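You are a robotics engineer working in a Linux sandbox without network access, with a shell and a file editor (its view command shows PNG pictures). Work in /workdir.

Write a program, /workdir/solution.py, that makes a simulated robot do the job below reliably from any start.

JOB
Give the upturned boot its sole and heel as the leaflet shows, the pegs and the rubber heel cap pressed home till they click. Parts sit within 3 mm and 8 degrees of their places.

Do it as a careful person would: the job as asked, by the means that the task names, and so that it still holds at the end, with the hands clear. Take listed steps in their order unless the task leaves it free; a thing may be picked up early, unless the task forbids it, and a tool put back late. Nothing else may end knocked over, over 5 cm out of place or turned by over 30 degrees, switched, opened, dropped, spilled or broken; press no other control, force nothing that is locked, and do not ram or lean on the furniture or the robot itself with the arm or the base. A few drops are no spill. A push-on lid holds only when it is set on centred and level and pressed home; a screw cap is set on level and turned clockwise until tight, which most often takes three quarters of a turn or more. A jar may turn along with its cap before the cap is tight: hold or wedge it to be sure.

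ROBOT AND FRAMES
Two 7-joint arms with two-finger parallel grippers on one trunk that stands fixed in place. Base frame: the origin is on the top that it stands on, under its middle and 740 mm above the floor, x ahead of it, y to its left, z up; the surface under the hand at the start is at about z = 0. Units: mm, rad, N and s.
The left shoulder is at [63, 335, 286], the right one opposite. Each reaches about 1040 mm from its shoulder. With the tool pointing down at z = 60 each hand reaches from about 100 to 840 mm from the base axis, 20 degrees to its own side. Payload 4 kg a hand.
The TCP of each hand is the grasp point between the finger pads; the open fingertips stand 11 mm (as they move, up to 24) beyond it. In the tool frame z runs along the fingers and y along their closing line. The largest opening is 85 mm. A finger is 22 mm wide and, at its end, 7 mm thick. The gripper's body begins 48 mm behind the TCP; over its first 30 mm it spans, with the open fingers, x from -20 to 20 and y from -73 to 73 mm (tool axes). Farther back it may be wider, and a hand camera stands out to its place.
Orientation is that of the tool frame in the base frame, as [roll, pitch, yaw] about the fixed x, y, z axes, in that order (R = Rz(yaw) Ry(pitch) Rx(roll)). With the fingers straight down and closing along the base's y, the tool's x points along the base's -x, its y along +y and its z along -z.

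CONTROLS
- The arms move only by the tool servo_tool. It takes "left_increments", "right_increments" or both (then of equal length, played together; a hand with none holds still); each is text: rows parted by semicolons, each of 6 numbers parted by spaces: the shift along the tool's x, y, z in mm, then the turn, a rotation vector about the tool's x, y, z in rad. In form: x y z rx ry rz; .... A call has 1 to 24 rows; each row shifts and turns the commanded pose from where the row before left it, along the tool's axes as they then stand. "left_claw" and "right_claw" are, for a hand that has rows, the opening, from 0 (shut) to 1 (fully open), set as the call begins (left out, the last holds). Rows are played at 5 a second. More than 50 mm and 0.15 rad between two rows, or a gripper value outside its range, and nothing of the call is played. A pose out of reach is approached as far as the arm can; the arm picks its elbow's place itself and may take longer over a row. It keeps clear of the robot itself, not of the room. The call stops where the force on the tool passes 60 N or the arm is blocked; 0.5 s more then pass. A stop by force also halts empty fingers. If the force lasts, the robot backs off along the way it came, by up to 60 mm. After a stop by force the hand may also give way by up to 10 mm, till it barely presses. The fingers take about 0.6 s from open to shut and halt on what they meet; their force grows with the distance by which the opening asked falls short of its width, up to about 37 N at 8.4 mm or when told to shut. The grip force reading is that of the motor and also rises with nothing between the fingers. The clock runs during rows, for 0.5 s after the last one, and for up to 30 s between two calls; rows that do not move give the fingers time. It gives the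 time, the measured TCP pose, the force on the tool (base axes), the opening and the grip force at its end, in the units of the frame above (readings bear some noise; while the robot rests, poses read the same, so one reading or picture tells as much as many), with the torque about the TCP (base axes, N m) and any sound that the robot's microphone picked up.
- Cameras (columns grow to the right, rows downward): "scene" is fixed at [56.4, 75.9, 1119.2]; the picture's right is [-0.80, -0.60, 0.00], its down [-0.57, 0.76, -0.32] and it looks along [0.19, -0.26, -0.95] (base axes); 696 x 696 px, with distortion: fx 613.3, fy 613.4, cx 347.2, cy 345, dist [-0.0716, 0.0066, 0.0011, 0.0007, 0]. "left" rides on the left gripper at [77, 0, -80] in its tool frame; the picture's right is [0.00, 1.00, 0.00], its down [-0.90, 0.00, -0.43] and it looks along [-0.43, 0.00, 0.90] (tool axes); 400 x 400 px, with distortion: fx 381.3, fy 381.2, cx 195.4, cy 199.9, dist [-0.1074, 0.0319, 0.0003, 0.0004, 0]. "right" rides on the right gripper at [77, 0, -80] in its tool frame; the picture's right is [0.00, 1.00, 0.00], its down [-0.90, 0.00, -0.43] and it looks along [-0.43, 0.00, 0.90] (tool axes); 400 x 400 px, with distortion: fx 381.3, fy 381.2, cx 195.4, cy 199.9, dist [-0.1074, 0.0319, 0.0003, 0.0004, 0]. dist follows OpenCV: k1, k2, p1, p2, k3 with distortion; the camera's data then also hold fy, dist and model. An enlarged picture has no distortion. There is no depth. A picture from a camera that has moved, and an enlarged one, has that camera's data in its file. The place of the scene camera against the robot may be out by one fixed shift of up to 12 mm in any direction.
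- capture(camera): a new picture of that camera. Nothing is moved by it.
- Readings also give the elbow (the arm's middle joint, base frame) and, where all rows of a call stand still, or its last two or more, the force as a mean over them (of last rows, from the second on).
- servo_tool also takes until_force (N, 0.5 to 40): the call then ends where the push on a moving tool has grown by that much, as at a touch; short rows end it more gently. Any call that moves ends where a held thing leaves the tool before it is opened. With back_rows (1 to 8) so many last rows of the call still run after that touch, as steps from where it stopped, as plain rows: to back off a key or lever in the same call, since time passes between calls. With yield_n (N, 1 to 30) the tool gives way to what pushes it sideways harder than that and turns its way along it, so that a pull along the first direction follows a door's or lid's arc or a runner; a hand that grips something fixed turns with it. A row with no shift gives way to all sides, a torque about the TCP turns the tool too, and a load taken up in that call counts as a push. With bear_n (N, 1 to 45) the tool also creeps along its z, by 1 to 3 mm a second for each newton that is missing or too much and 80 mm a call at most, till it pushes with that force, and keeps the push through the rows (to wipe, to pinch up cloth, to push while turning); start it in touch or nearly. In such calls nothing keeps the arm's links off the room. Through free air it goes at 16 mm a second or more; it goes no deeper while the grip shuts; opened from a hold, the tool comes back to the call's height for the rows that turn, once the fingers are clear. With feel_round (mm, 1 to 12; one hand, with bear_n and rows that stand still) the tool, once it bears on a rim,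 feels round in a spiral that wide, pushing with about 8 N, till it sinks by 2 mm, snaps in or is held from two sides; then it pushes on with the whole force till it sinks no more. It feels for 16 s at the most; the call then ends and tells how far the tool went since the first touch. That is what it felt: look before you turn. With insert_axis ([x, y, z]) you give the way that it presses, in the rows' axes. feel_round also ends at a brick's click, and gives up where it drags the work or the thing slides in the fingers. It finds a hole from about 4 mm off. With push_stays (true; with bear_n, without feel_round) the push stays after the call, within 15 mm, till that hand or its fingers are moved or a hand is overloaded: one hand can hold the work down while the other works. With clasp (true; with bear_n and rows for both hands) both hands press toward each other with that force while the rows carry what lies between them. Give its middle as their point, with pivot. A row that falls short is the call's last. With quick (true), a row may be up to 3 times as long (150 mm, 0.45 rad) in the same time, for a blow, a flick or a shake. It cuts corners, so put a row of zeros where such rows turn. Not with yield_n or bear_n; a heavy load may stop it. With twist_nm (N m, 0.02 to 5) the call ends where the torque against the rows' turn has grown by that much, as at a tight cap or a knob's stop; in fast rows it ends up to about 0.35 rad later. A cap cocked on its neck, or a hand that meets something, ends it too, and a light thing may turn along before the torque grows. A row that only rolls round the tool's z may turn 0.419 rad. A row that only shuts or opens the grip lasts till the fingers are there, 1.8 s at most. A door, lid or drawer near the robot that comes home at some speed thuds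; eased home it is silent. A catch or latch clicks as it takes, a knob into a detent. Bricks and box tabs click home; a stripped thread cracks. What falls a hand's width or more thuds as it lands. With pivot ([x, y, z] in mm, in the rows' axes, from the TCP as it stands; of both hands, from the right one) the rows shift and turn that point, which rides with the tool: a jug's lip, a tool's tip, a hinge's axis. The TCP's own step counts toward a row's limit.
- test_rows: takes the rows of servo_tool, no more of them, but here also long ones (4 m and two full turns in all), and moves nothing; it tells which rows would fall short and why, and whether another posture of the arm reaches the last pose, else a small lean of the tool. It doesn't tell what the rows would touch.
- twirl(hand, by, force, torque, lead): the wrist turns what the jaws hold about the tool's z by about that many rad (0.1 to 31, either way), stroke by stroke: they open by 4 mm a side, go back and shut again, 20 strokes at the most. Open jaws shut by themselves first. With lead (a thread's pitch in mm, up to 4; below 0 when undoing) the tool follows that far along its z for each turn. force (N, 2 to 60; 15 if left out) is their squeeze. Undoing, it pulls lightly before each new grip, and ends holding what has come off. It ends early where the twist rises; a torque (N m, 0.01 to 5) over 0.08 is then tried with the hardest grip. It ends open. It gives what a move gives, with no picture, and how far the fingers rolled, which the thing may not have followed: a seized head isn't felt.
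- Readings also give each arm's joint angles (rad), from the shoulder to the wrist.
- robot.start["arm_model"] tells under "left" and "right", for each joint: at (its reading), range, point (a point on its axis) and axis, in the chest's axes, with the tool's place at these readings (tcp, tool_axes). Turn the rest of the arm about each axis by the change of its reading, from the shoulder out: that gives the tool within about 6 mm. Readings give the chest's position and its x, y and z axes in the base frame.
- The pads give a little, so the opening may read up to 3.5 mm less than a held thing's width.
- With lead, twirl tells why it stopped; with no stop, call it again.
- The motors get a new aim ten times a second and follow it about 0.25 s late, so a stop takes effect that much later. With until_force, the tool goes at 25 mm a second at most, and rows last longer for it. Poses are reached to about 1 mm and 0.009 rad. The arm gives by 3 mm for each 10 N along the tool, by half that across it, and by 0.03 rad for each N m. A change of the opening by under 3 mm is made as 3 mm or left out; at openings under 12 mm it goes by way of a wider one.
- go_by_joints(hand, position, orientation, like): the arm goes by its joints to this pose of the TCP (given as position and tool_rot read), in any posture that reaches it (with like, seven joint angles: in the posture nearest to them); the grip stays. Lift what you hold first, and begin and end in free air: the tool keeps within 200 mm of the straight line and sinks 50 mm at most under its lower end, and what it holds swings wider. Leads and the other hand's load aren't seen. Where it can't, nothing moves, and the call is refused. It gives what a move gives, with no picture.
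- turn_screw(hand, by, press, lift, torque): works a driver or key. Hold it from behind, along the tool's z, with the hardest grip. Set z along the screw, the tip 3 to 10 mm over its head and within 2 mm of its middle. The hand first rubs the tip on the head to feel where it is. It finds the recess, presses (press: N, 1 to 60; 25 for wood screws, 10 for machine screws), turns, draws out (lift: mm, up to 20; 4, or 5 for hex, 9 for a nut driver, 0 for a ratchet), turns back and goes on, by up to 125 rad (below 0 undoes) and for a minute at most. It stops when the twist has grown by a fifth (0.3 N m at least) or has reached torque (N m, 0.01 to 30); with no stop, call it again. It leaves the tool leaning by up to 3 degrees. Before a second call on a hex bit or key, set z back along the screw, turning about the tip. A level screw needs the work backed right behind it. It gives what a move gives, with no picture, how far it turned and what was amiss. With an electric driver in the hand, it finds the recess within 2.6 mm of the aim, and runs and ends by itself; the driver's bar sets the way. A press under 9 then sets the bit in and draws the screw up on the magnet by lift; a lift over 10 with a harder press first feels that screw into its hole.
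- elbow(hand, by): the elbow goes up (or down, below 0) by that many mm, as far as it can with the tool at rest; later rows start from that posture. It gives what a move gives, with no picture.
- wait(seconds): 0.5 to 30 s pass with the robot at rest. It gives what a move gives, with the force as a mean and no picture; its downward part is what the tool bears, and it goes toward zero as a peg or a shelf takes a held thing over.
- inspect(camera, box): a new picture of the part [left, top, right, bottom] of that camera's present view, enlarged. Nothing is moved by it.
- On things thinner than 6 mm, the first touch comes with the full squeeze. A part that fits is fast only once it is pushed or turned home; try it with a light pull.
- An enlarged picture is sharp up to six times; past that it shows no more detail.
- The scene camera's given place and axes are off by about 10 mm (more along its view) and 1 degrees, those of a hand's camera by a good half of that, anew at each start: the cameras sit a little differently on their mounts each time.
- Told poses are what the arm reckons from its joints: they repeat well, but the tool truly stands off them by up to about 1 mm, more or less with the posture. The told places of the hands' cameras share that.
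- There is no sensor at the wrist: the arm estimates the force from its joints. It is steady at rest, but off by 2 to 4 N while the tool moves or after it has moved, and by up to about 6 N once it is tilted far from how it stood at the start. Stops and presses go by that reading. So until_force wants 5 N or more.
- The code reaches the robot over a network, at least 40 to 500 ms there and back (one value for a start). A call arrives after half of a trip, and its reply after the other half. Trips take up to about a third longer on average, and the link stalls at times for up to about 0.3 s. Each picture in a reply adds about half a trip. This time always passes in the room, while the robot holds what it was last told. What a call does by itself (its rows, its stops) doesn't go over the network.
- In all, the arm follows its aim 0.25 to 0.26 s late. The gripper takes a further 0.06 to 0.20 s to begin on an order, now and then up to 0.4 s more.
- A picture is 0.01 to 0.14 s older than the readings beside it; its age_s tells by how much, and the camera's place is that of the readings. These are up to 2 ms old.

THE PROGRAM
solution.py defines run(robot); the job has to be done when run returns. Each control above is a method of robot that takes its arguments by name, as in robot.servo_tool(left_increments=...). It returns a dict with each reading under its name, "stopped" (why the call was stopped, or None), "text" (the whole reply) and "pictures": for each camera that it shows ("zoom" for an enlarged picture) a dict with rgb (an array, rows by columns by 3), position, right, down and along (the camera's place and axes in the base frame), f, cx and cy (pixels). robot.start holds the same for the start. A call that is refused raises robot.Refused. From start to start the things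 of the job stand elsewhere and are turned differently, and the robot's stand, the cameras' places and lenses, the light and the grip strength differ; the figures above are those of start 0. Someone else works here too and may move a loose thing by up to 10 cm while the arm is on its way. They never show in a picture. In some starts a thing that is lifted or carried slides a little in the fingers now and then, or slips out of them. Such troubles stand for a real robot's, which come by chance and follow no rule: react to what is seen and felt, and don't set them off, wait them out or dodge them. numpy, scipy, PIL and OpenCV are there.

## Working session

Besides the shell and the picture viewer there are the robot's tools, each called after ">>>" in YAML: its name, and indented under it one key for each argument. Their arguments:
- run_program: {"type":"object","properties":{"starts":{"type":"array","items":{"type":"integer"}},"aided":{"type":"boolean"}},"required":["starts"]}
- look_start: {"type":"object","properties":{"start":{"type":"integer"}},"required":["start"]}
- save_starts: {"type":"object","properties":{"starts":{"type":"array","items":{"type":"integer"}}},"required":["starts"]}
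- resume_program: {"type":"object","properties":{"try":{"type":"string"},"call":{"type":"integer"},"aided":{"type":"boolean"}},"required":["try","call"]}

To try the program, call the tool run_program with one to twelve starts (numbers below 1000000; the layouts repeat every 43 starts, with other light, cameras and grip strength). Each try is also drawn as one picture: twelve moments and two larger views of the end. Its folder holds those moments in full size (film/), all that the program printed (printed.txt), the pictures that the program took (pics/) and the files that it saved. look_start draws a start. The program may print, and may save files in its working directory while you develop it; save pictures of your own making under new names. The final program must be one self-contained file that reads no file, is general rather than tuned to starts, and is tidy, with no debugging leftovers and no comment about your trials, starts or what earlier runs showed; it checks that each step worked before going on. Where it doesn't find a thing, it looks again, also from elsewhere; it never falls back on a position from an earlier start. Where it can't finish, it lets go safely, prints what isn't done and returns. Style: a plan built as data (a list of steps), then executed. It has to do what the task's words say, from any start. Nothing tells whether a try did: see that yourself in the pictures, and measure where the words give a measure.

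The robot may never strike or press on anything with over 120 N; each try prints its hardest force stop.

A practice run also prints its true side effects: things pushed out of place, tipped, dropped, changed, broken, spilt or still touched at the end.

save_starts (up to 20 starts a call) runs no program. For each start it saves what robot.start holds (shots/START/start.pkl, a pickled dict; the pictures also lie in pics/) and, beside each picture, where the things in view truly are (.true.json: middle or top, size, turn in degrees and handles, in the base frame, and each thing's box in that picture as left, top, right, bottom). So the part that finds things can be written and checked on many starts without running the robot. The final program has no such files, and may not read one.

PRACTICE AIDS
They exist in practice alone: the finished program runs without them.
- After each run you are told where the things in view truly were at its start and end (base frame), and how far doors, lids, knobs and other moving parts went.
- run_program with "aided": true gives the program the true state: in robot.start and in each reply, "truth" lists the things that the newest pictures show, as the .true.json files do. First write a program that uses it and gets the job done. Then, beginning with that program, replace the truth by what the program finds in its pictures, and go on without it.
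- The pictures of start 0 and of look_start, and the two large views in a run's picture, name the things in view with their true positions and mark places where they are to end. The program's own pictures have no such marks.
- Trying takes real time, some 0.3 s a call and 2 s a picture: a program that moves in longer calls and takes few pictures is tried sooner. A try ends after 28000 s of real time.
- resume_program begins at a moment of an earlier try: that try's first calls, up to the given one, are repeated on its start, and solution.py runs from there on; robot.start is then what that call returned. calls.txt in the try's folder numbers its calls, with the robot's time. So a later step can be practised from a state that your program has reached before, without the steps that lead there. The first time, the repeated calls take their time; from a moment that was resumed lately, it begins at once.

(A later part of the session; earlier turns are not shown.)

```bash
cd /workdir; cat dev/p1_*.py dev/p2_*.py dev/p3_*.py
```

```text
"""Gives the upturned boot its pegs, shank, filler, soles, heel lifts and heel cap.

The hands' cameras find each part by its colour and outline and measure its pose by its edges. Each part is measured
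where it lies, again in the fingers, and once more on the boot. Lengths are in mm, poses are 4 x 4 matrices.
"""
from collections import Counter, namedtuple
from itertools import chain, cycle, islice, product

import cv2
import numpy as np
from scipy.interpolate import CubicSpline
from scipy.linalg import block_diag
from scipy.ndimage import gaussian_filter1d
from scipy.optimize import least_squares
from scipy.spatial.transform import Rotation


# ---------------------------------------------------------------------------------------------------------- geometry

UP = np.array([0.0, 0.0, 1.0])
DEGREE = np.pi / 180


def first(choice):
    return choice[0]


def length(vectors):
    return np.linalg.norm(vectors, axis=-1)


def unit(vectors):
    return np.asarray(vectors, float) / np.maximum(length(vectors), 1e-9)[..., None]


def turn(vector):
    """The rotation matrix of a rotation vector."""
    return cv2.Rodrigues(np.asarray(vector, float))[0]


def pose(rotation=np.eye(3), position=(0, 0, 0)):
    matrix = np.eye(4)
    matrix[:3, :3], matrix[:3, 3] = rotation, position
    return matrix


def move(x=0.0, y=0.0, z=0.0, roll=0.0, pitch=0.0, yaw=0.0):
    return pose(turn([0, 0, yaw]) @ turn([0, pitch, 0]) @ turn([roll, 0, 0]), (x, y, z))


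def nudge(step):
    """The pose of a shift and a rotation vector."""
    return pose(turn(step[3:]), step[:3])


def inverse(frame):
    return pose(frame[:3, :3].T, -frame[:3, :3].T @ frame[:3, 3])


def apply(frame, points):
    return np.asarray(points, float) @ frame[:3, :3].T + frame[:3, 3]


def gap(start, end):
    """The shift and the rotation vector that lead from one pose to another, in the axes of the first."""
    between = inverse(start) @ end
    return np.r_[between[:3, 3], Rotation.from_matrix(between[:3, :3]).as_rotvec()]


def raised(frame, height):
    return move(z=height) @ frame


def backed(tool, distance):
    return tool @ move(z=-distance)


def heading(frame):
    return np.arctan2(frame[1, 0], frame[0, 0])


def roll_pitch_yaw(frame):
    rest = turn(-heading(frame) * UP) @ frame[:3, :3]
    return np.array([np.arctan2(-rest[1, 2], rest[1, 1]), np.arctan2(-rest[2, 0], rest[0, 0]), heading(frame)])


def downward(yaw=0.0, pitch=0.0):
    """A tool that points down with its camera's side toward yaw; a positive pitch swings the fingers to that side."""
    return move(yaw=yaw, roll=np.pi) @ move(pitch=pitch)


def box_distance(points, low, high):
    """Signed distance of points from a box."""
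    beyond = np.maximum(np.subtract(low, points), np.subtract(points, high))
    return length(np.maximum(beyond, 0)) + np.minimum(beyond.max(-1), 0)


def rod_distance(points, start, end):
    """Distance of points from a straight piece of line."""
    axis, offset = np.subtract(end, start), points - np.asarray(start, float)
    return length(offset - np.clip(offset @ axis / (axis @ axis), 0, 1)[..., None] * axis)


# ------------------------------------------------------------------------------------------------------------ shapes
# The boot's frame has its origin in the rear peg hole, x toward the toe and z up. Soles, lifts and the cap have theirs
# under their rear hole, the other parts under their middle.

INSOLE = [(-12.4, 0), (-11, -9.2), (-5.4, -16.1), (5, -20.6), (20, -23.7), (40, -25.7), (58, -26.9), (76, -28.5),
          (94, -29.8), (112, -30.1), (130.1, -28.5), (146.4, -24.3), (158.6, -18.2), (167, -10.7), (171, -0.1),
          (170.6, 10.2), (165.5, 19.4), (155.9, 25.4), (141.9, 29.8), (126, 31.5), (110, 31.4), (93.9, 29.5),
          (77.9, 26.9), (66, 25.1), (56, 24.5), (40, 24.6), (20, 23.5), (5, 20.7), (-5.4, 16.1), (-11, 9.2)]
HOLES = [(22, -12), (22, 12), (0, 0)]
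BREAST = 36.0           # where the flat front of the heel lies
SEAT_HEIGHT = 142.6     # of the boot's heel seat above the table
RAMP = np.arctan2(9.42, 54.7)
PEG_LENGTH, PEG_RADIUS, PEG_CHAMFER, PEG_DEPTH = 34.5, 3.0, 1.2, 8.0
PEG_TOP = PEG_LENGTH - PEG_DEPTH

# A colour as log(red / green), log(blue / green) and log(green), each less that of the table, and their tolerances.
Colour = namedtuple("Colour", "red blue light hue_spread light_spread shiny", defaults=(0.06, 0.35, False))


def arch(x):
    """Height of the insole along the boot."""
    return np.interp(x, [39.3, 94, 141, 241], [0, 9.42, 9.42, -4.2])


def resample(loop, spacing):
    """Evenly spaced points along a closed polygon."""
    loop = np.vstack([loop, loop[:1]])
    run = np.r_[0, np.cumsum(length(np.diff(loop, axis=0)))]
    spots = np.linspace(0, run[-1], int(run[-1] / spacing), endpoint=False)
    return np.c_[np.interp(spots, run, loop[:, 0]), np.interp(spots, run, loop[:, 1])]


def sole_outline(margin):
    knots = np.array(INSOLE + INSOLE[:1])
    run = np.r_[0, np.cumsum(length(np.diff(knots, axis=0)))]
    curve, spots = CubicSpline(run, knots, bc_type="periodic"), np.arange(0, run[-1], 0.5)
    return curve(spots) + margin * unit(curve(spots, 1))[:, ::-1] * [1, -1]


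def heel_outline(margin):
    outline = sole_outline(margin)
    return outline[outline[:, 0] <= BREAST + 0.25]


def rounded_box(x, y, size_x, size_y, radius):
    angles = (np.arange(64) + 0.5) * np.pi / 32
    ring = np.c_[np.cos(angles), np.sin(angles)]
    return (x, y) + np.sign(ring) * (size_x / 2 - radius, size_y / 2 - radius) + radius * ring


def peg_holes(radius):
    return [rounded_box(x, y, 2 * radius, 2 * radius, radius) for x, y in HOLES]


class Plate:
    """A flat or arched part, given by the outlines in its upper face (all anticlockwise)."""

    shading = 0.6       # how much the log of the brightness varies over it

    def __init__(self, outline, thickness, colour, holes=(), pockets=(), arched=False, top=None):
        self.outline, self.holes, self.thickness, self.colour = outline, holes, thickness, colour
        self.top = thickness if top is None else top
        self.arched = arched
        self.size = np.ptp(outline[:, 0])
        self.middle = self.on_top((outline.min(0) + outline.max(0))[None] / 2)[0]
        loops = [(outline, 1, 1.2 + self.size / 80)] + [(loop, -1, 1.3) for loop in holes]
        edges = []
        for loop, side, spacing in loops + [(loop, -1, 4.0) for loop in pockets]:
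            fine = self.on_top(resample(loop, spacing / 4))
            tangents = unit(np.roll(fine, -1, axis=0) - np.roll(fine, 1, axis=0))
            edges.append(np.c_[fine, tangents, side * np.cross(tangents, UP), np.full(len(fine), side > 0)][::4])
        edges = np.vstack(edges)
        self.points, self.tangents, self.outward = edges[:, :3], edges[:, 3:6], edges[:, 6:9]
        self.walls = edges[:, 9] * thickness
        self.inner = (self.points - 2.0 * self.outward)[self.walls > 0]

    def on_top(self, places):
        return np.c_[places, self.top + self.arched * arch(places[:, 0])]

    def reshaped(self, along, across):
        """The part with its length and its width scaled; -1 across turns it over."""
        sign, centre = int(np.sign(across)), self.middle[:2] * [1, 0]
        outline, *holes = [(loop[::sign] - centre) * [along, across] + centre for loop in [self.outline, *self.holes]]
        return Plate(outline, self.thickness, self.colour, holes, arched=sign * self.arched)

    def edges(self, eye):
        """Points on the edges seen from the eye, their tangents, outward directions and the walls under them."""
        return self.points, self.tangents, self.outward, self.walls


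class Peg:
    """A chamfered dowel along z."""

    colour, arched, holes, shading = Colour(0.42, -0.2, -0.05, 0.12, 0.5), False, (), 3.0
    size = top = PEG_LENGTH
    middle = PEG_LENGTH / 2 * UP
    inner = np.outer(np.arange(2, PEG_LENGTH - 1), UP)

    def edges(self, eye):
        """The silhouette from the eye: two straight sides and the two rounded ends."""
        view = unit(self.middle - eye)
        side = unit(np.cross(view, UP))
        along = np.cross(side, view)
        heights = np.outer(np.linspace(2, PEG_LENGTH - 2, 26), UP)
        points = [heights + PEG_RADIUS * side, heights - PEG_RADIUS * side]
        outward = [np.tile(side, (26, 1)), np.tile(-side, (26, 1))]
        angles = np.linspace(25, 155, 9) * DEGREE
        for end, sign in ((0, -1), (PEG_LENGTH, 1)):
            normals = np.outer(np.cos(angles), side) + sign * np.outer(np.sin(angles), along)
            spokes = unit(normals * [1, 1, 0])
            face = end * UP + (PEG_RADIUS - PEG_CHAMFER) * spokes
            shoulder = (end - sign * PEG_CHAMFER) * UP + PEG_RADIUS * spokes
            points.append(np.where(np.sum((face - shoulder) * normals, axis=1, keepdims=True) > 0, face, shoulder))
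            outward.append(normals)
        points, outward = np.vstack(points), np.vstack(outward)
        tangents = np.cross(view, outward)
        tangents[:52] = UP
        return points, tangents, outward, np.zeros(len(points))


BOOT = Plate(sole_outline(0), 7.0, Colour(0.33, -0.175, 0.27), peg_holes(3.25), arched=True, top=0,
             pockets=[rounded_box(66.5, 0, 52, 14, 3.2), rounded_box(118, 3.5, 44, 42, 8.2)])
PEG_BLOCK = Plate(rounded_box(0, 0, 140, 40, 0.5), 16.0, Colour(0.125, 0.155, 0.03, 0.05))
PEG = Peg()
LYING = move(-PEG_LENGTH / 2, 0, PEG_RADIUS, pitch=np.pi / 2)       # a peg's pose when it lies on the origin
# How a loose peg looks from above. On the boot, which has almost its colour, its hue has to match closely.
LYING_PEG = Plate(rounded_box(0, 0, PEG_LENGTH, 6, 1), PEG_RADIUS, PEG.colour)
PEG_ON_BOOT = Plate(LYING_PEG.outline, PEG_RADIUS, Colour(0.38, -0.225, 0.15, 0.035, 0.8))
STANDING_PEG = Plate(rounded_box(0, 0, 7, 7, 3.5), 25.0, PEG.colour)
SHANK = Plate(rounded_box(0, 0, 50, 12, 3.1), 1.5, Colour(0.17, 0.12, 0.45, 0.035, 0.4, shiny=True))
CORK = Plate(rounded_box(0, 0, 42, 40, 8.3), 4.0, Colour(0.48, -0.33, 0.03, 0.08))
MIDSOLE = Plate(sole_outline(1.5), 4.0, Colour(0.48, -0.32, 0.1, 0.07), peg_holes(3.5), arched=True)
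OUTSOLE = Plate(sole_outline(1.5), 4.5, Colour(0.25, 0.115, -0.68), peg_holes(3.5), arched=True)
BROWN_LIFT = Plate(heel_outline(0.5), 4.4, Colour(0.55, -0.085, -0.5, 0.08), peg_holes(3.55))
CREAM_LIFT = Plate(heel_outline(-0.33), 4.4, Colour(0.26, -0.085, 0.46), peg_holes(3.55))
RED_LIFT = Plate(heel_outline(-1.1), 4.4, Colour(0.92, 0.01, -0.66, 0.14), peg_holes(3.55))
CAP = Plate(heel_outline(-1.63), 6.6, Colour(0.245, 0.115, -0.65))


# ------------------------------------------------------------------------------------------------------------ vision

# A measured pose, its covariance (shift and turn about the shape's middle), the share of the shape's edges that were
# found, and how far they lie off in the last picture.
Fit = namedtuple("Fit", "pose doubt support misfit")
Hint = namedtuple("Hint", "score pose")


def fingertip(width):
    """How far the fingertips stand beyond the TCP at an opening."""
    return np.sqrt(57.15 ** 2 - (width / 2 - 5.3) ** 2) - 32.5


def camera_pose(data):
    axes = np.c_[data["right"], data["down"], data["along"]]
    return pose(Rotation.from_matrix(axes).as_matrix(), data["position"])


def shades(rgb):
    """log(red / green), log(blue / green) and log(green) of colours."""
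    logs = np.log(np.maximum(rgb, 0) + 4)
    return np.stack([logs[..., 0] - logs[..., 1], logs[..., 2] - logs[..., 1], logs[..., 1]], axis=-1)


class Lens:
    """What is learned about one camera: the error of its mount and the hue in which it shows the table."""

    def __init__(self):
        self.error = np.eye(4)
        self.hues = np.empty((0, 2))
        self.table_hue = np.array([-0.2, -0.1])

    def learn_hue(self, picture):
        hues = picture.shades[::6, ::6, :2].reshape(-1, 2)
        self.hues = np.vstack([self.hues, hues[(hues[:, 0] < -0.06) & (hues[:, 1] < 0.04)]])
        if len(self.hues) > 400:
            greenness = -self.hues.sum(1)
            self.table_hue = np.median(self.hues[greenness >= np.percentile(greenness, 70)], axis=0)
            for _ in range(4):
                self.table_hue = self.hues[length(self.hues - self.table_hue) < 0.06].mean(0)


class Picture:
    """One picture with its camera's geometry.

    tool and width place the fingers, balls stand for an arm in the view, and bodies tells how far points are from
    what else may block it.
    """

    def __init__(self, data, lens, tool, width, balls=np.empty((0, 4)), bodies=None):
        self.lens, self.tool, self.width = lens, tool, width
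        self.told = camera_pose(data)
        self.focal = np.array([data["f"], data.get("fy", data["f"])])
        self.centre = np.array([data["cx"], data["cy"]]) - 0.5
        self.distortion = np.array(data.get("dist", np.zeros(5)))
        self.rgb = cv2.GaussianBlur(np.float32(data["rgb"]), (0, 0), 0.6)
        self.shades = shades(cv2.GaussianBlur(self.rgb, (0, 0), 0.8))
        grid = np.stack(np.meshgrid(*[np.linspace(0, len(self.rgb) - 1, 80)] * 2), axis=-1)
        rays, offsets = self.rays(grid), balls[:, :3] - self.camera[:3, 3]
        hidden = self.behind_fingers(self.camera[:3, 3] + 300 * rays)
        hidden |= np.any(rays @ offsets.T > np.sqrt(np.maximum(length(offsets) ** 2 - balls[:, 3] ** 2, 0)), axis=1)
        depth = np.full(len(rays), 0.0 if bodies else 1e4)
        for _ in range(30 if bodies else 0):
            depth += np.clip(bodies(self.camera[:3, 3] + depth[:, None] * rays) + 3, 0, 200)
        self.clear, self.depth = (cv2.resize(np.float32(image).reshape(80, 80), self.rgb.shape[1::-1])
                                  for image in (~hidden, depth))

    @property
    def camera(self):
        return self.told @ self.lens.error

    def project(self, points):
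        """Pixels of points; those far off the view come out as -1."""
        local = apply(inverse(self.camera), points)
        depth = np.maximum(local[..., 2], 1e-3)
        x, y = local[..., 0] / depth, local[..., 1] / depth
        (k1, k2, p1, p2, _), r = self.distortion, x * x + y * y
        gain = 1 + k1 * r + k2 * r * r
        flat = np.stack([x * gain + 2 * p1 * x * y + p2 * (r + 2 * x * x),
                         y * gain + 2 * p2 * x * y + p1 * (r + 2 * y * y)], axis=-1)
        return np.where((r < 1.2)[..., None], flat * self.focal + self.centre, -1).astype(np.float32)

    def behind_fingers(self, points):
        hidden = np.zeros(points.shape[:-1], bool)
        eye = apply(inverse(self.tool), self.camera[:3, 3])
        rays = apply(inverse(self.tool), points) - eye + 1e-6
        half, tip = self.width / 2, fingertip(self.width)
        for side, (deep, low) in product((1, -1), ((9, tip + 0.7), (16, tip - 5), (30, tip - 32))):
            sides = (np.array([[-12, side * (half - 0.3), -60], [12, side * (half + deep), low]]) - eye) / rays[:, None]
            enter, leave = sides.min(1).max(1), sides.max(1).min(1)
            hidden |= (enter < leave) & (enter < 1)
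        return hidden

    def behind_bodies(self, points):
        """Which points of a grid lie low down and behind the boot or the robot's stand."""
        return (self.sample(self.depth, points)[0] < length(points - self.camera[:3, 3]) - 30) & (points[..., 2] < 100)

    def sample(self, image, points):
        """The values of an image of this picture at a grid of points, and which of the points are in the frame."""
        pixels = self.project(points)
        inside = np.all((pixels >= 0) & (pixels <= np.array(image.shape[1::-1]) - 1), axis=-1)
        values = cv2.remap(image, pixels.reshape(len(points), -1, 2), None, cv2.INTER_LINEAR)
        return values.reshape(points.shape[:-1] + image.shape[2:]), inside

    def table(self):
        """Which pixels show the table."""
        return (length(self.shades[..., :2] - self.lens.table_hue) < 0.06) & (self.clear > 0.9)

    def likeness(self, colour):
        """How well each pixel matches a colour, from 0 to 1. A shiny one also counts by standing out from its ground."""
        misfit = hue_misfit = (length(self.shades[..., :2] - self.lens.table_hue - colour[:2]) / colour.hue_spread) ** 2
        table = self.table()
        if table.mean() > 0.04:
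            light = self.shades[..., 2] - np.median(self.shades[..., 2][table])
            misfit = hue_misfit + ((light - colour.light) / colour.light_spread) ** 2
        glare = (self.rgb.min(-1) > 225) & (colour.light > 0.35)
        match = np.maximum(1 / (1 + (misfit / 2) ** 2), 0.8 * glare)
        if colour.shiny:
            change = self.shades - shades(np.float32(cv2.medianBlur(np.uint8(self.rgb), 61)))
            contrast = (length(change[..., :2]) / 0.05) ** 2 + (np.maximum(change[..., 2], 0) / 0.1) ** 2
            match = (match + np.maximum(1 / (1 + (hue_misfit / 3.3) ** 2), glare) * contrast / (1 + contrast)) / 2
        return np.float32(match * self.clear)

    def rays(self, pixels):
        matrix = np.array([[self.focal[0], 0, self.centre[0]], [0, self.focal[1], self.centre[1]], [0, 0, 1]])
        flat = cv2.undistortPoints(np.float64(pixels).reshape(-1, 1, 2), matrix, self.distortion).reshape(-1, 2)
        return unit(np.c_[flat, np.ones(len(flat))]) @ self.camera[:3, :3].T

    def ground(self, mask, height=0.0):
        """Where the rays of the marked pixels meet a level plane; those that run nearly level are left out."""
        rays, eye = self.rays(np.argwhere(mask)[:, ::-1]) if mask.any() else np.empty((0, 3)), self.camera[:3, 3]
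        rays = rays[rays[:, 2] < -0.3]
        return eye + rays * ((height - eye[2]) / rays[:, 2:])

    def trace(self, shape, frame, reach, keep):
        """Looks across each edge of a posed shape for where the shape's own colour ends.

        Gives the edge points and their directions across the view, how far out the edge was found, how far out the
        foot of its wall would show, how distinct it is, and the size of a pixel.
        """
        eye = apply(inverse(frame), self.camera[:3, 3])
        points, tangents, outward, walls = shape.edges(eye)
        across = unit(np.cross(tangents, points - eye))
        across *= np.sign(np.sum(across * outward, axis=1))[:, None]
        foot = np.maximum(-walls * across[:, 2], 0)
        pixel = length(shape.middle - eye) / self.focal[0]
        step = max(pixel / 2, reach / 16)
        offsets = np.arange(-reach - 7 * step, reach + foot.max() + 7 * step, step)
        lines = points[:, None] + offsets[:, None] * across[:, None]
        strips = lines[:, :, None] + np.linspace(-1, 1, 5)[:, None] * max(pixel, 0.6) * tangents[:, None, None]
        colours, inside = self.sample(self.rgb, apply(frame, strips))
        profile = colours.mean(2)

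        def in_view(spots):
            places = apply(frame, spots)
            return keep(spots) & ~self.behind_fingers(places) & ~self.behind_bodies(places[:, None])[:, 0]

        own, shown = self.sample(self.rgb, apply(frame, shape.inner)[:, None])
        shown = shown[:, 0] & in_view(shape.inner)
        seen = inside.all((1, 2)) & in_view(points) & in_view(points + (0.4 + pixel) * across) & (shown.sum() > 3)
        if not seen.any():
            return np.empty((0, 10))
        change = np.log(profile + 10) - np.log(np.median(own[shown, 0], axis=0) + 10)
        light = change.mean(-1, keepdims=True)
        change = (change - light) / 0.11 + light / shape.shading
        rise = length(gaussian_filter1d(change, 2.0, axis=1, order=1, mode="nearest"))
        rise = rise / np.hypot(1, rise / 0.25) / (1 + np.sum(np.roll(change, 5, axis=1) ** 2, axis=-1))
        astray = offsets - np.clip(offsets, 0, foot[:, None])
        peak = (rise * np.exp(-(astray / (reach + step)) ** 2))[:, 5:-7].argmax(1) + 5
        rows = np.arange(len(points))
        distinct = np.clip(rise[rows, peak] / 0.04, 0, 1)
        slope = length(gaussian_filter1d(profile, 2.0, axis=1, order=1, mode="nearest"))
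        for _ in range(4):
            peak = peak - 1 + slope[rows[:, None], peak[:, None] + [-1, 0, 1]].argmax(1)
        before, top, after = slope[rows[:, None], peak[:, None] + [-1, 0, 1]].T
        found = offsets[peak] + step * np.clip((after - before) / np.maximum(4 * top - 2 * (before + after), 1e-6), -1, 1)
        return np.c_[points, across, found, foot, distinct, np.full(len(points), pixel)][seen]


def everywhere(points):
    return np.ones(points.shape[:-1], bool)


def doubt(x, y, z, roll, pitch, yaw):
    return np.diag(np.square([x, y, z, roll, pitch, yaw]))


def doubt_at(frame, spread):
    """A covariance of shift and turn as it shows in another frame of the same rigid body."""
    rotation, position = frame[:3, :3].T, frame[:3, 3]
    change = np.block([[rotation, rotation @ np.cross(position, np.eye(3))], [np.zeros((3, 3)), rotation]])
    return change @ spread @ change.T


def fit(shape, pictures, guess, guess_doubt, reach=4.0, keep=everywhere):
    """The pose near a guess that lays a shape's edges on those in some pictures. keep picks the points that can show.

    The last picture counts as exact. The others may be shifted against it by what an arm errs, and the shape may show
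    a little fatter or thinner than it is. The support is that of the picture which agrees least.
    """
    about, frame, earlier = move(*shape.middle), guess, pictures[:-1]
    slack = [0.12] + [0.4 if picture.lens is pictures[-1].lens else 1.5 for picture in earlier for _ in range(3)]
    prior = block_diag(np.linalg.inv(guess_doubt), np.diag(1 / np.square(slack)))
    step = np.zeros(len(prior))
    for round_ in range(9):
        span = max(reach * 0.68 ** round_, max(slack) + 0.4)
        traces = [picture.trace(shape, frame, span, keep) for picture in pictures]
        if min(map(len, traces)) < 6:
            return Fit(guess, guess_doubt, 0.0, np.inf)
        edges, source = np.vstack(traces), np.repeat(np.arange(len(traces)), [len(trace) for trace in traces])
        points, across, (found, foot, distinct, pixel) = edges[:, :3], edges[:, 3:6], edges[:, 6:].T
        slopes = np.column_stack([across, np.cross(points - shape.middle, across), np.ones(len(edges))]
                                 + [across * (source == index)[:, None] for index in range(len(earlier))])
        noise = 0.08 + 0.25 * pixel
        trust = np.minimum(1, 30 / np.bincount(source)[source]) * distinct / noise ** 2
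        drift = np.r_[gap(guess @ about, frame @ about), np.zeros(len(slack))]
        step[:6] = 0
        for scale in span * np.array([0.8, 0.5, 0.3, 0.3]):
            miss = found - slopes @ step
            miss -= np.clip(miss, 0, foot) if round_ < 2 else foot * (miss > foot / 2)
            weights = trust / (1 + (miss / np.maximum(scale, 1.5 * noise)) ** 2) ** 2
            firmness = slopes.T @ (weights[:, None] * slopes) + prior
            step += np.linalg.solve(firmness, slopes.T @ (weights * miss) - prior @ (drift + step))
        frame = frame @ about @ nudge(step[:6]) @ inverse(about)
    agrees = (np.abs(miss) < 3 * noise) & (distinct > 0.5)
    return Fit(frame, np.linalg.inv(firmness)[:6, :6], np.min(np.bincount(source, agrees) / np.bincount(source)),
               np.minimum(np.abs(miss), 0.4)[source == len(earlier)].mean())


def relief(picture, frame, half_length, half_width):
    """How uneven the brightness is across a strip round the origin of a frame."""
    across = np.linspace(-1, 1, 60)
    strip = [[(x, y * half_width, 0) for x in np.linspace(-half_length, half_length, 30)] for y in across]
    profile = picture.sample(picture.shades, apply(frame, strip))[0][..., 2].mean(1)
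    return np.std(profile - np.polyval(np.polyfit(across, profile, 2), across))


def spot(shape, picture, height, near=None, radius=0.0, count=3):
    """The best places for a level shape whose top is at a height, by colour: anywhere in the picture, or near a point."""
    cell = max(0.8, shape.size / 100)
    margin = shape.size / 2 + 12
    likeness = picture.likeness(shape.colour)
    if near is None:
        extent = picture.ground(cv2.blur(likeness, (3, 3)) > 0.4, height)[:, :2]
        if len(extent) < 8:
            return []
        low, high = np.maximum(extent.min(0), -700) - margin, np.minimum(extent.max(0), 850) + margin
    else:
        low, high = near[:2] - radius - margin, near[:2] + radius + margin
    if np.any(high - low < 2 * margin):
        return []
    x, y = np.meshgrid(np.arange(low[0], high[0] + cell, cell), np.arange(low[1], high[1] + cell, cell))
    plane = np.stack([x, y, np.full_like(x, height)], axis=-1)
    view, inside = picture.sample(likeness, plane)
    view *= inside & ~picture.behind_bodies(plane)
    half = int(margin / cell)
    best, best_yaw = -1.0, 0.0
    for yaw in np.arange(0, 360, 6) * DEGREE:
        score = cv2.matchTemplate(view, stencil(shape, yaw, cell, half), cv2.TM_CCORR)
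        best, best_yaw = np.maximum(score, best), np.where(score > best, yaw, best_yaw)
    hints = []
    for _ in range(count):
        _, score, _, (column, row) = cv2.minMaxLoc(best)
        place = move(*plane[row + half, column + half], yaw=best_yaw[row, column]) @ move(*-shape.middle)
        hints.append(Hint(score, place))
        cv2.circle(best, (column, row), int(0.5 * shape.size / cell), -1, -1)
    return [hint for hint in hints if hint.score > 0.15]


def stencil(shape, yaw, cell, half):
    """Weights that add up the likeness inside a turned shape and take off that around it and in its holes."""
    def filled(loops):
        mask = np.zeros((2 * half + 1, 2 * half + 1), np.uint8)
        for loop in loops:
            corners = (loop - shape.middle[:2]) @ turn(yaw * UP)[:2, :2].T / cell + half
            cv2.fillPoly(mask, [np.int32(np.round(corners * 16))], 1, shift=4)
        return mask > 0

    body, holes = filled([shape.outline]), filled(shape.holes)
    outside = cv2.distanceTransform(np.uint8(~body), cv2.DIST_L2, 3) * cell
    ring, body = (outside > 2) & (outside < 9), body & ~holes
    return np.float32(body / body.sum() - 1.6 * ring / ring.sum() - 0.12 * holes / max(holes.sum(), 1))
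```

```bash
cd /workdir; cat dev/p4_*.py
```

```text
# -------------------------------------------------------------------------------------------------------------- room

CLUTTER = 42.0          # nothing loose on the table stands higher
ELBOW_ROOM = 110.0      # no wall is nearer to a shoulder
LEAFLET_WIDTH, LEAFLET_DEPTH, LEAFLET_HEIGHT = 420.0, 193.0, 265.0
PAPER = Colour(0.23, 0.08, 0.7, 0.09, 0.3)


class Room:
    """The obstacles: the robot's own stand, the boot, the leaflet, and walls wherever no table top has been seen."""

    def __init__(self, shoulders):
        self.shoulders = np.array(shoulders)
        self.boot = self.leaflet = self.walls = None
        self.pegs = []
        self.table = self.paper_edge = np.empty((0, 2))
        self.space = None

    def note(self, picture):
        """Takes in where a picture shows bare table, and where white paper borders on it."""
        table = np.uint8(picture.table())
        if table.mean() > 0.04:
            sparse = np.zeros(table.shape, bool)
            sparse[::5, ::5] = True
            bare = cv2.erode(table, np.ones((5, 5))) > 0
            border = (cv2.dilate(np.uint8(bare), np.ones((15, 15))) > 0) & (picture.likeness(PAPER) > 0.5)
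            self.table = np.vstack([self.table, picture.ground(bare & sparse)[:, :2]])
            self.paper_edge = np.vstack([self.paper_edge, picture.ground(border)[:, :2]])
        cells = np.uint8(np.histogram2d(*self.table.T, [np.arange(-900, 901, 10)] * 2)[0] > 0)
        self.space = 10 * cv2.distanceTransform(cv2.morphologyEx(cells, cv2.MORPH_CLOSE, np.ones((3, 3))), cv2.DIST_L2, 3)
        if self.boot is not None:
            ahead = heading(self.boot) + np.pi / 2
            angles = ahead + np.arange(-20, 115, 5) * DEGREE
            normals = np.c_[np.cos(angles), np.sin(angles)]
            self.leaflet = self.find_leaflet(ahead) or self.leaflet
            offsets = np.maximum(np.sort(self.table @ normals.T, axis=0)[-8],
                                 (self.shoulders[:, :2] @ normals.T).max(0) + ELBOW_ROOM)
            if self.leaflet is not None:
                frame, right, left = self.leaflet
                back = apply(frame, (LEAFLET_DEPTH - 20, (right + left) / 2, 0))
                offsets = np.maximum(offsets, normals @ back[:2])
            self.walls = normals, offsets

    def find_leaflet(self, ahead):
        """The frame of the leaflet's lower edge, which is the first long white edge behind the boot, and its ends."""
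        lines = []
        for yaw in ahead + np.arange(-25, 26) * DEGREE:
            frame = move(*self.boot[:2, 3], yaw=yaw)
            depth, side = ((self.paper_edge - frame[:2, 3]) @ frame[:2, :2]).T
            cells = np.histogram2d(depth, side, [np.arange(100, 480, 4), np.arange(-700, 500, 10)])[0] > 0
            runs = (cells[1:] | cells[:-1]).sum(1)
            lines += [(101 + 4 * index, run, frame) for index, run in enumerate(runs) if run >= 13]
        if not lines:
            return None
        nearest = min(line[0] for line in lines)
        depth, _, frame = max((line for line in lines if line[0] < nearest + 110), key=lambda line: line[1])
        frame = frame @ move(x=depth)
        depth, side = ((self.paper_edge - frame[:2, 3]) @ frame[:2, :2]).T
        start, middle, end = np.percentile(side[np.abs(depth - 2) < 6], [3, 50, 97])
        depth, side = ((self.table - frame[:2, 3]) @ frame[:2, :2]).T
        beside = side[(depth > 25) & (depth < 70)]
        right = max(beside[beside < middle].max(initial=-np.inf), min(end - LEAFLET_WIDTH, start) - 10)
        left = min(beside[beside > middle].min(initial=np.inf), max(start + LEAFLET_WIDTH, end) + 10)
        return frame, min(right, left - LEAFLET_WIDTH), max(left, right + LEAFLET_WIDTH)

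    def free_space(self, points):
        """How far the bare table reaches round the places under some points."""
        cells = np.clip((points[..., :2] + 900) // 10, 0, len(self.space) - 1).astype(int)
        return self.space[cells[..., 0], cells[..., 1]]

    def bears(self, points, overhang):
        """Whether a loose thing can lie where these points are: on the table, a board or, with some overhang, the boot."""
        middle, lowest = points.mean(0), points[:, 2].min()
        if lowest < CLUTTER:
            table = cv2.convexHull(np.float32(np.vstack([self.table, self.shoulders[:, :2]])))
            return self.body_distance(middle[None])[0] > -10 and cv2.pointPolygonTest(table, tuple(middle[:2]), True) > -25
        over_boot = cv2.pointPolygonTest(np.float32(BOOT.outline), tuple(apply(inverse(self.boot), middle)[:2]), True)
        return over_boot > -overhang and lowest < SEAT_HEIGHT + PEG_TOP + 12

    def boot_distance(self, points):
        if self.boot is None:
            return points[:, 2] - 200
        local = apply(inverse(self.boot), points)
        distances = [box_distance(local, (-21, -51, -150), (140, 51, -132)),
                     box_distance(local, (-17, -32, -150), (80, 32, -1)),
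                     box_distance(local, (60, -34, -45), (174, 35, 4))]
        distances += [rod_distance(local, (*hole, 0), (*hole, PEG_TOP - 2)) - PEG_RADIUS for hole in self.pegs]
        return np.min(distances, axis=0)

    def leaflet_distance(self, points):
        if self.leaflet is None:
            return points[:, 2] - LEAFLET_HEIGHT - 10
        frame, right, left = self.leaflet
        x, y, z = apply(inverse(frame), points).T
        face = (z * LEAFLET_DEPTH - x * LEAFLET_HEIGHT) / np.hypot(LEAFLET_DEPTH, LEAFLET_HEIGHT)
        return np.max([face, z - LEAFLET_HEIGHT, right - y, y - left], axis=0) - 10

    def body_distance(self, points):
        """How far points are from the boot and from the robot's own stand."""
        distances = [rod_distance(points, (0, 0, 0), (0, 0, 70)) - 55,
                     box_distance(points, (-120, -42, 80), (62, 42, 135)),
                     rod_distance(points, (0, 0, 100), (-60, 0, 1100)) - 40]
        distances += [rod_distance(points, shoulder * [1, 1, 0], shoulder) - 76 for shoulder in self.shoulders]
        return np.min(distances + [self.boot_distance(points)] * (self.boot is not None), axis=0)

    def distance(self, points):
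        """How far points are from the nearest obstacle."""
        distances = [self.body_distance(points), self.boot_distance(points), self.leaflet_distance(points)]
        if self.walls is not None:
            normals, offsets = self.walls
            distances.append((offsets - points[:, :2] @ normals.T).min(1))
        return np.min(distances, axis=0)


# -------------------------------------------------------------------------------------------------------------- arms

FULL_OPENING = 85.0
CRUISE = 270.0          # height of the TCP on longer ways
Stop = namedtuple("Stop", "tool angles")


class Trouble(Exception):
    """Something did not go as meant; the step in hand has to start over."""


class Refusal(Trouble):
    """The robot did not move."""


class Linkage:
    """The joints of one arm."""

    def __init__(self, model, chest):
        self.zero, (self.low, self.high) = np.array(model["at"]), np.array(model["range"]).T
        self.points, self.axes = np.array(model["point"]) + chest, unit(model["axis"])
        self.tool = pose(Rotation.from_matrix(np.transpose(model["tool_axes"])).as_matrix(), model["tcp"] + chest)
        self.shoulder = np.r_[self.points[0, :2], self.points[1, 2]]

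    def forward(self, angles):
        """The tool's pose, and a point on and the axis of each joint."""
        rotation, shift = np.eye(3), np.zeros(3)
        points, axes = np.empty((7, 3)), np.empty((7, 3))
        for i in range(7):
            points[i], axes[i] = rotation @ self.points[i] + shift, rotation @ self.axes[i]
            rotation = turn(axes[i] * (angles[i] - self.zero[i])) @ rotation
            shift = points[i] - rotation @ self.points[i]
        return pose(rotation, shift) @ self.tool, points, axes

    def solve(self, target):
        """Joint angles that reach a pose with the elbow up and some room left in every joint, or None."""
        wrist = target[:3, 3] - 360 * target[:3, 2] - self.shoulder
        angles = np.array([np.sign(self.axes[0, 2]) * np.arctan2(wrist[1], wrist[0]), 0.6, 0, 1.7, 0, 0.84, 0])
        tool, _, axes = self.forward(angles)
        angles[6] = np.arctan2(np.cross(tool[:3, 0], target[:3, 0]) @ axes[6], tool[:3, 0] @ target[:3, 0])
        spare = np.array([0.1, 0.1, 0.1, 0.06, 0.1, 0.08, 0.2])
        low, high, pull = self.low + spare, self.high - spare, np.array([0, 0, 1e-3, 0, 3e-4, 0, 0])
        low[3] = 0.25
        for _ in range(40):
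            angles = np.clip(angles, low, high)
            tool, points, axes = self.forward(angles)
            error = np.r_[(target[:3, 3] - tool[:3, 3]) / 300, cv2.Rodrigues(target[:3, :3] @ tool[:3, :3].T)[0][:, 0]]
            slopes = np.c_[np.cross(axes, tool[:3, 3] - points) / 300, axes].T
            stiffness, drive = slopes.T @ slopes + np.diag(pull + 2e-4), slopes.T @ error - pull * angles
            step = np.linalg.solve(stiffness, drive)
            free = ~((angles <= low) & (step < 0) | (angles >= high) & (step > 0))
            step[:] = 0
            step[free] = np.linalg.solve(stiffness[np.ix_(free, free)], drive[free])
            if np.abs(step).max() < 1e-3:
                break
            angles = angles + step * min(1, 0.4 / np.abs(step).max())
        return np.clip(angles, low, high) if length(error) < 0.006 else None


def hand_balls(width):
    """Balls (x, y, z, radius) that fill a hand at an opening: the ends of its pads, its fingers, then its body."""
    half, tip = width / 2, fingertip(width)
    balls = [(x, side * (half + 4), tip - 4, 4) for x in (-7, 0, 7) for side in (1, -1)]
    for side in (1, -1):
        balls += [(x, side * (half + 7), tip - back, 7) for x in (-5, 5) for back in (13, 24)]
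        balls += [(0, side * (half + 13), tip - 40, 17), (0, side * (32 + half / 2), -62, 21)]
    balls += [(0, 0, -72, 26), (0, 0, -112, 42), (0, 0, -160, 44), (0, 0, -210, 45), (0, 0, -260, 48)]
    balls += [(83, 0, -95, 24), (52, 0, -110, 20), (58, 25, -153, 27), (58, -25, -153, 27), (-42, 0, -97, 27)]
    return np.array(balls, float)


PAD_BALLS, FINGER_BALLS = 6, 18
NO_BALLS = np.empty((0, 4))


def placed(frame, balls):
    return np.c_[apply(frame, balls[:, :3]), balls[:, 3]]


class Arm:
    """One arm with its hand and camera."""

    def __init__(self, robot, name):
        self.robot, self.name, self.lens = robot, name, Lens()
        self.linkage = Linkage(robot.start["arm_model"][name], np.array(robot.start["chest position"]))
        self.room = self.other = None
        self.read(robot.start)
        self.aim = self.tool
        self.clicked = False            # whether something was heard to snap in, and not to pop out again
        self.load = NO_BALLS            # balls that fill what the hand carries
        self.barred = []                # joint angles that the arm has failed to reach
        self.balks = 0                  # how often it has lately found no way
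        self.chance = np.random.default_rng(0)
        self.first_view = Picture(robot.start["pictures"][name], self.lens, self.tool, self.width)
        self.told_mount = inverse(self.tool) @ self.first_view.told        # it differs a little from picture to picture

    def read(self, reply):
        def reading(key):
            return np.array(reply[f"{self.name}_{key}"])

        self.tool = pose(Rotation.from_euler("xyz", reading("tool_rot")).as_matrix(), reading("position"))
        self.angles, self.width, self.grip_force = reading("joint angles"), float(reading("width")), reading("grip_force")

    @property
    def mount(self):
        return self.told_mount @ self.lens.error

    def balls(self, angles, width, tool=None, loaded=True):
        """Balls that fill the hand, its load and the arm."""
        reckoned, joints, _ = self.linkage.forward(angles)
        links = np.vstack([np.linspace(joints[1], joints[3], 8)[3:], np.linspace(joints[3], joints[5], 7)[1:],
                           [(2 * joints[5] + joints[6]) / 3]])
        hand = placed(reckoned if tool is None else tool, np.vstack([hand_balls(width), self.load[:len(self.load) * loaded]]))
        return np.vstack([hand, np.c_[links, np.full(len(links), 56)]])

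    def gaps(self, balls, floor=CLUTTER, alone=False):
        """The gaps between each ball and the room, a level floor and, unless alone, the other arm."""
        gaps = [self.room.distance(balls[:, :3]), balls[:, 2] - floor]
        if not alone:
            other = self.other.balls(self.other.angles, self.other.width)
            gaps.append((length(balls[:, None, :3] - other[:, :3]) - other[:, 3] - 20).min(1))
        return gaps - balls[:, 3]

    def solve(self, target):
        angles = self.linkage.solve(target)
        return None if angles is None or any(np.abs(angles - other).max() < 0.15 for other in self.barred) else angles

    def posture(self, target, margin=12):
        """Joint angles for a pose in free air, or None."""
        angles = self.solve(target)
        width = self.width if len(self.load) else FULL_OPENING
        return angles if angles is not None and self.gaps(self.balls(angles, width)).min() > margin else None

    def way_clear(self, start, end, least):
        """Whether the arm keeps some gaps while its joints go straight from one posture to another."""
        postures = np.linspace(start, end, int(np.abs(end - start)[:6].sum() / 0.06 + abs(end - start)[6] / 0.2) + 3)
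        way = np.array([self.linkage.forward(angles)[0][:3, 3] for angles in postures])
        if rod_distance(way, way[0], way[-1] + 1e-3).max() > 180 or way[:, 2].min() < min(way[[0, -1], 2]) - 40:
            return False
        return abs(end[0] - start[0]) < 1.7 and all(np.all(self.gaps(self.balls(angles, self.width)) > least)
                                                    for offset in (2, 0, 1, 3) for angles in postures[offset::4])

    def route(self, target):
        """Stops by which the arm gets to a target without touching anything, or None.

        Ways grow from both ends, first straight up and then at random, until two of them can be joined.
        """
        ends = Stop(self.aim, self.angles), Stop(target, self.solve(target))
        if ends[1].angles is None:
            return None
        least = np.minimum(np.minimum(*[self.gaps(self.balls(end.angles, self.width)) for end in ends]) - 3, 10)
        if self.way_clear(self.angles, ends[1].angles, least):
            return ends[1:]
        trees, chance = [[[end]] for end in ends], self.chance
        for trial in range(160):
            own, others = trees[trial % 2], trees[1 - trial % 2]
            way = own[chance.integers(len(own)) * (trial > 5)]
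            if trial < 6:
                tool = raised(way[-1].tool, max(CRUISE + 80 * (trial // 2 - 1) - way[-1].tool[2, 3], 30))
            else:
                tool = way[-1].tool @ nudge(gap(way[-1].tool, others[0][0].tool) * chance.uniform(-0.1, 0.4))
                tool = move(*chance.normal(20 * UP, 60)) @ tool @ move(yaw=chance.normal(0, 0.5))
            stop = Stop(tool, self.solve(tool))
            if stop.angles is not None and self.way_clear(way[-1].angles, stop.angles, least):
                own.append(way + [stop])
                for other in sorted(others, key=lambda other: (len(other) > 1) * length(other[-1].angles - stop.angles))[:3]:
                    if self.way_clear(stop.angles, other[-1].angles, least):
                        return (own[-1] + other[::-1])[::1 - 2 * (trial % 2)][1:]
        return None

    def call(self, control, **arguments):
        try:
            reply = getattr(self.robot, control)(**arguments)
        except self.robot.Refused as refusal:
            raise Refusal(f"the {self.name} arm refused a move: {refusal}") from None
        self.read(reply)
        heard = str(reply.get("heard"))
        self.clicked = "snap" in heard or self.clicked and "pop" not in heard
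        return reply

    def swing(self, stop):
        """Goes to a stop by the joints. Tells whether the robot agreed to."""
        try:
            reply = self.call("go_by_joints", hand=self.name, position=stop.tool[:3, 3].tolist(),
                              orientation=roll_pitch_yaw(stop.tool).tolist(), like=stop.angles.tolist())
        except Refusal:
            return False
        self.aim = self.tool if reply["stopped"] else stop.tool
        if reply["stopped"]:
            raise Trouble(f"the {self.name} arm was stopped on its way: {reply['stopped']}")
        return True

    def reach(self, target):
        """Goes to a pose round the obstacles. Tells whether a way was found.

        A swing that is refused is made in short ones, or else in straight moves.
        """
        route = self.route(target)
        for stop in route or ():
            if not self.swing(stop):
                self.barred.append(stop.angles)
                postures = np.linspace(self.angles, stop.angles, int(np.abs(stop.angles - self.angles).max() / 0.4) + 2)
                for hop in [Stop(self.linkage.forward(angles)[0], angles) for angles in postures[1:-1]] + [stop]:
                    if not self.swing(hop):
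                        self.glide(hop.tool)
                    if np.abs(self.angles - hop.angles).max() > 0.4:
                        raise Trouble(f"the {self.name} arm took another posture than was planned")
                self.barred.pop()
        return route is not None

    def travel(self, target):
        if not any(self.reach(target) for _ in range(5)):
            self.balks += 1
            raise Trouble(f"the {self.name} arm has no free way")

    def line(self, target, step=15.0, rest=0, opening=None, **options):
        """Moves the tool straight to a pose, then rests for some rows. Gives the reply."""
        start, way = self.aim, gap(self.aim, target)
        count = int(np.ceil(max(min(length(way[:3]) / step, 24 - rest), length(way[3:]) / 0.1) - 1e-6))
        poses = [start @ nudge(way * i / count) for i in range(count)] + [target] * (1 + max(rest, count == 0))
        rows = [" ".join(f"{value:.5f}" for value in gap(*pair)) for pair in zip(poses, poses[1:])]
        options[f"{self.name}_increments"] = ";".join(rows)
        if opening is not None:
            options[f"{self.name}_claw"] = min(opening / FULL_OPENING, 1.0)
        reply = self.call("servo_tool", **options)
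        self.aim = self.tool if reply["stopped"] else target
        if "now lies on" in str(reply["stopped"]) and count:
            self.aim = start @ nudge(way * (gap(start, self.tool)[:3] @ way[:3]) / (way[:3] @ way[:3]))
        return reply

    def glide(self, target, step=15.0, **options):
        """A straight move that must meet nothing. Where it ends off its target, the rest is made up once."""
        for tolerance in (2, 5):
            reply = self.line(target, step, **options)
            if reply["stopped"]:
                raise Trouble(f"the {self.name} hand was stopped on its way: {reply['stopped']}")
            if length(gap(self.tool, target)[:3]) < tolerance:
                return
            self.aim = self.tool
        self.barred.append(self.angles)
        raise Trouble(f"the {self.name} hand did not get where it was sent")

    def open(self, width):
        return self.line(self.aim, opening=width, rest=4)

    def look(self, points=None):
        """A picture by the hand's camera: the whole view, or enlarged round some points."""
        data = None
        if points is not None:
            edge, local = len(self.first_view.rgb), apply(inverse(self.tool @ self.mount), points)
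            pixels = np.clip(local[:, :2] / np.maximum(local[:, 2:], 1) * self.first_view.focal + self.first_view.centre, 0, edge)
            side = int(max(np.ptp(pixels, axis=0).max() + 16, edge / 6))
            if side < 0.85 * edge:
                corner = np.clip((pixels.min(0) + pixels.max(0) - side) / 2, 0, edge - side).astype(int)
                data = self.robot.inspect(camera=self.name, box=np.r_[corner, corner + side].tolist())["pictures"]["zoom"]
        data = data or self.robot.capture(camera=self.name)["pictures"][self.name]
        self.told_mount = inverse(self.tool) @ camera_pose(data)
        screens = self.other.balls(self.other.angles, self.other.width), self.room.body_distance
        return Picture(data, self.lens, self.tool, self.width, *screens)

    def viewpoint(self, point, distance, yaw, pitch):
        """The tool's pose from which the camera looks at a point."""
        rotation = downward(yaw, pitch)[:3, :3]
        return pose(rotation, point - rotation @ apply(self.mount, distance * UP))

    def sees(self, tool, point):
        eye = (tool @ self.mount)[:3, 3]
        return self.room.distance(np.linspace(point, eye, 20)[3:]).min() > -5

    def view(self, point, distance, pitches=(20, 0, 40, -20, 55), unlike=UP, margin=12):
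        """Takes the camera to the handiest place from which it has a point in view, and not along a given line of
        sight. Tells whether there is one."""
        choices = []
        for (rank, pitch), yaw in product(enumerate(pitches), heading(self.aim) + np.arange(12) * np.pi / 6):
            tool = self.viewpoint(point, distance, yaw, pitch * DEGREE)
            new = (tool @ self.mount)[:3, 2] @ unlike < np.cos(28 * DEGREE)
            angles = self.posture(tool, margin) if new and self.sees(tool, point) else None
            if angles is not None:
                choices.append((np.abs(angles - self.angles).max() + 0.3 * abs(angles[6]) + 1.5 * rank, tool))
        for _, tool in sorted(choices, key=first)[:6]:
            if self.reach(tool):
                if self.width < FULL_OPENING - 5:
                    self.open(FULL_OPENING)
                return True
        return False
```

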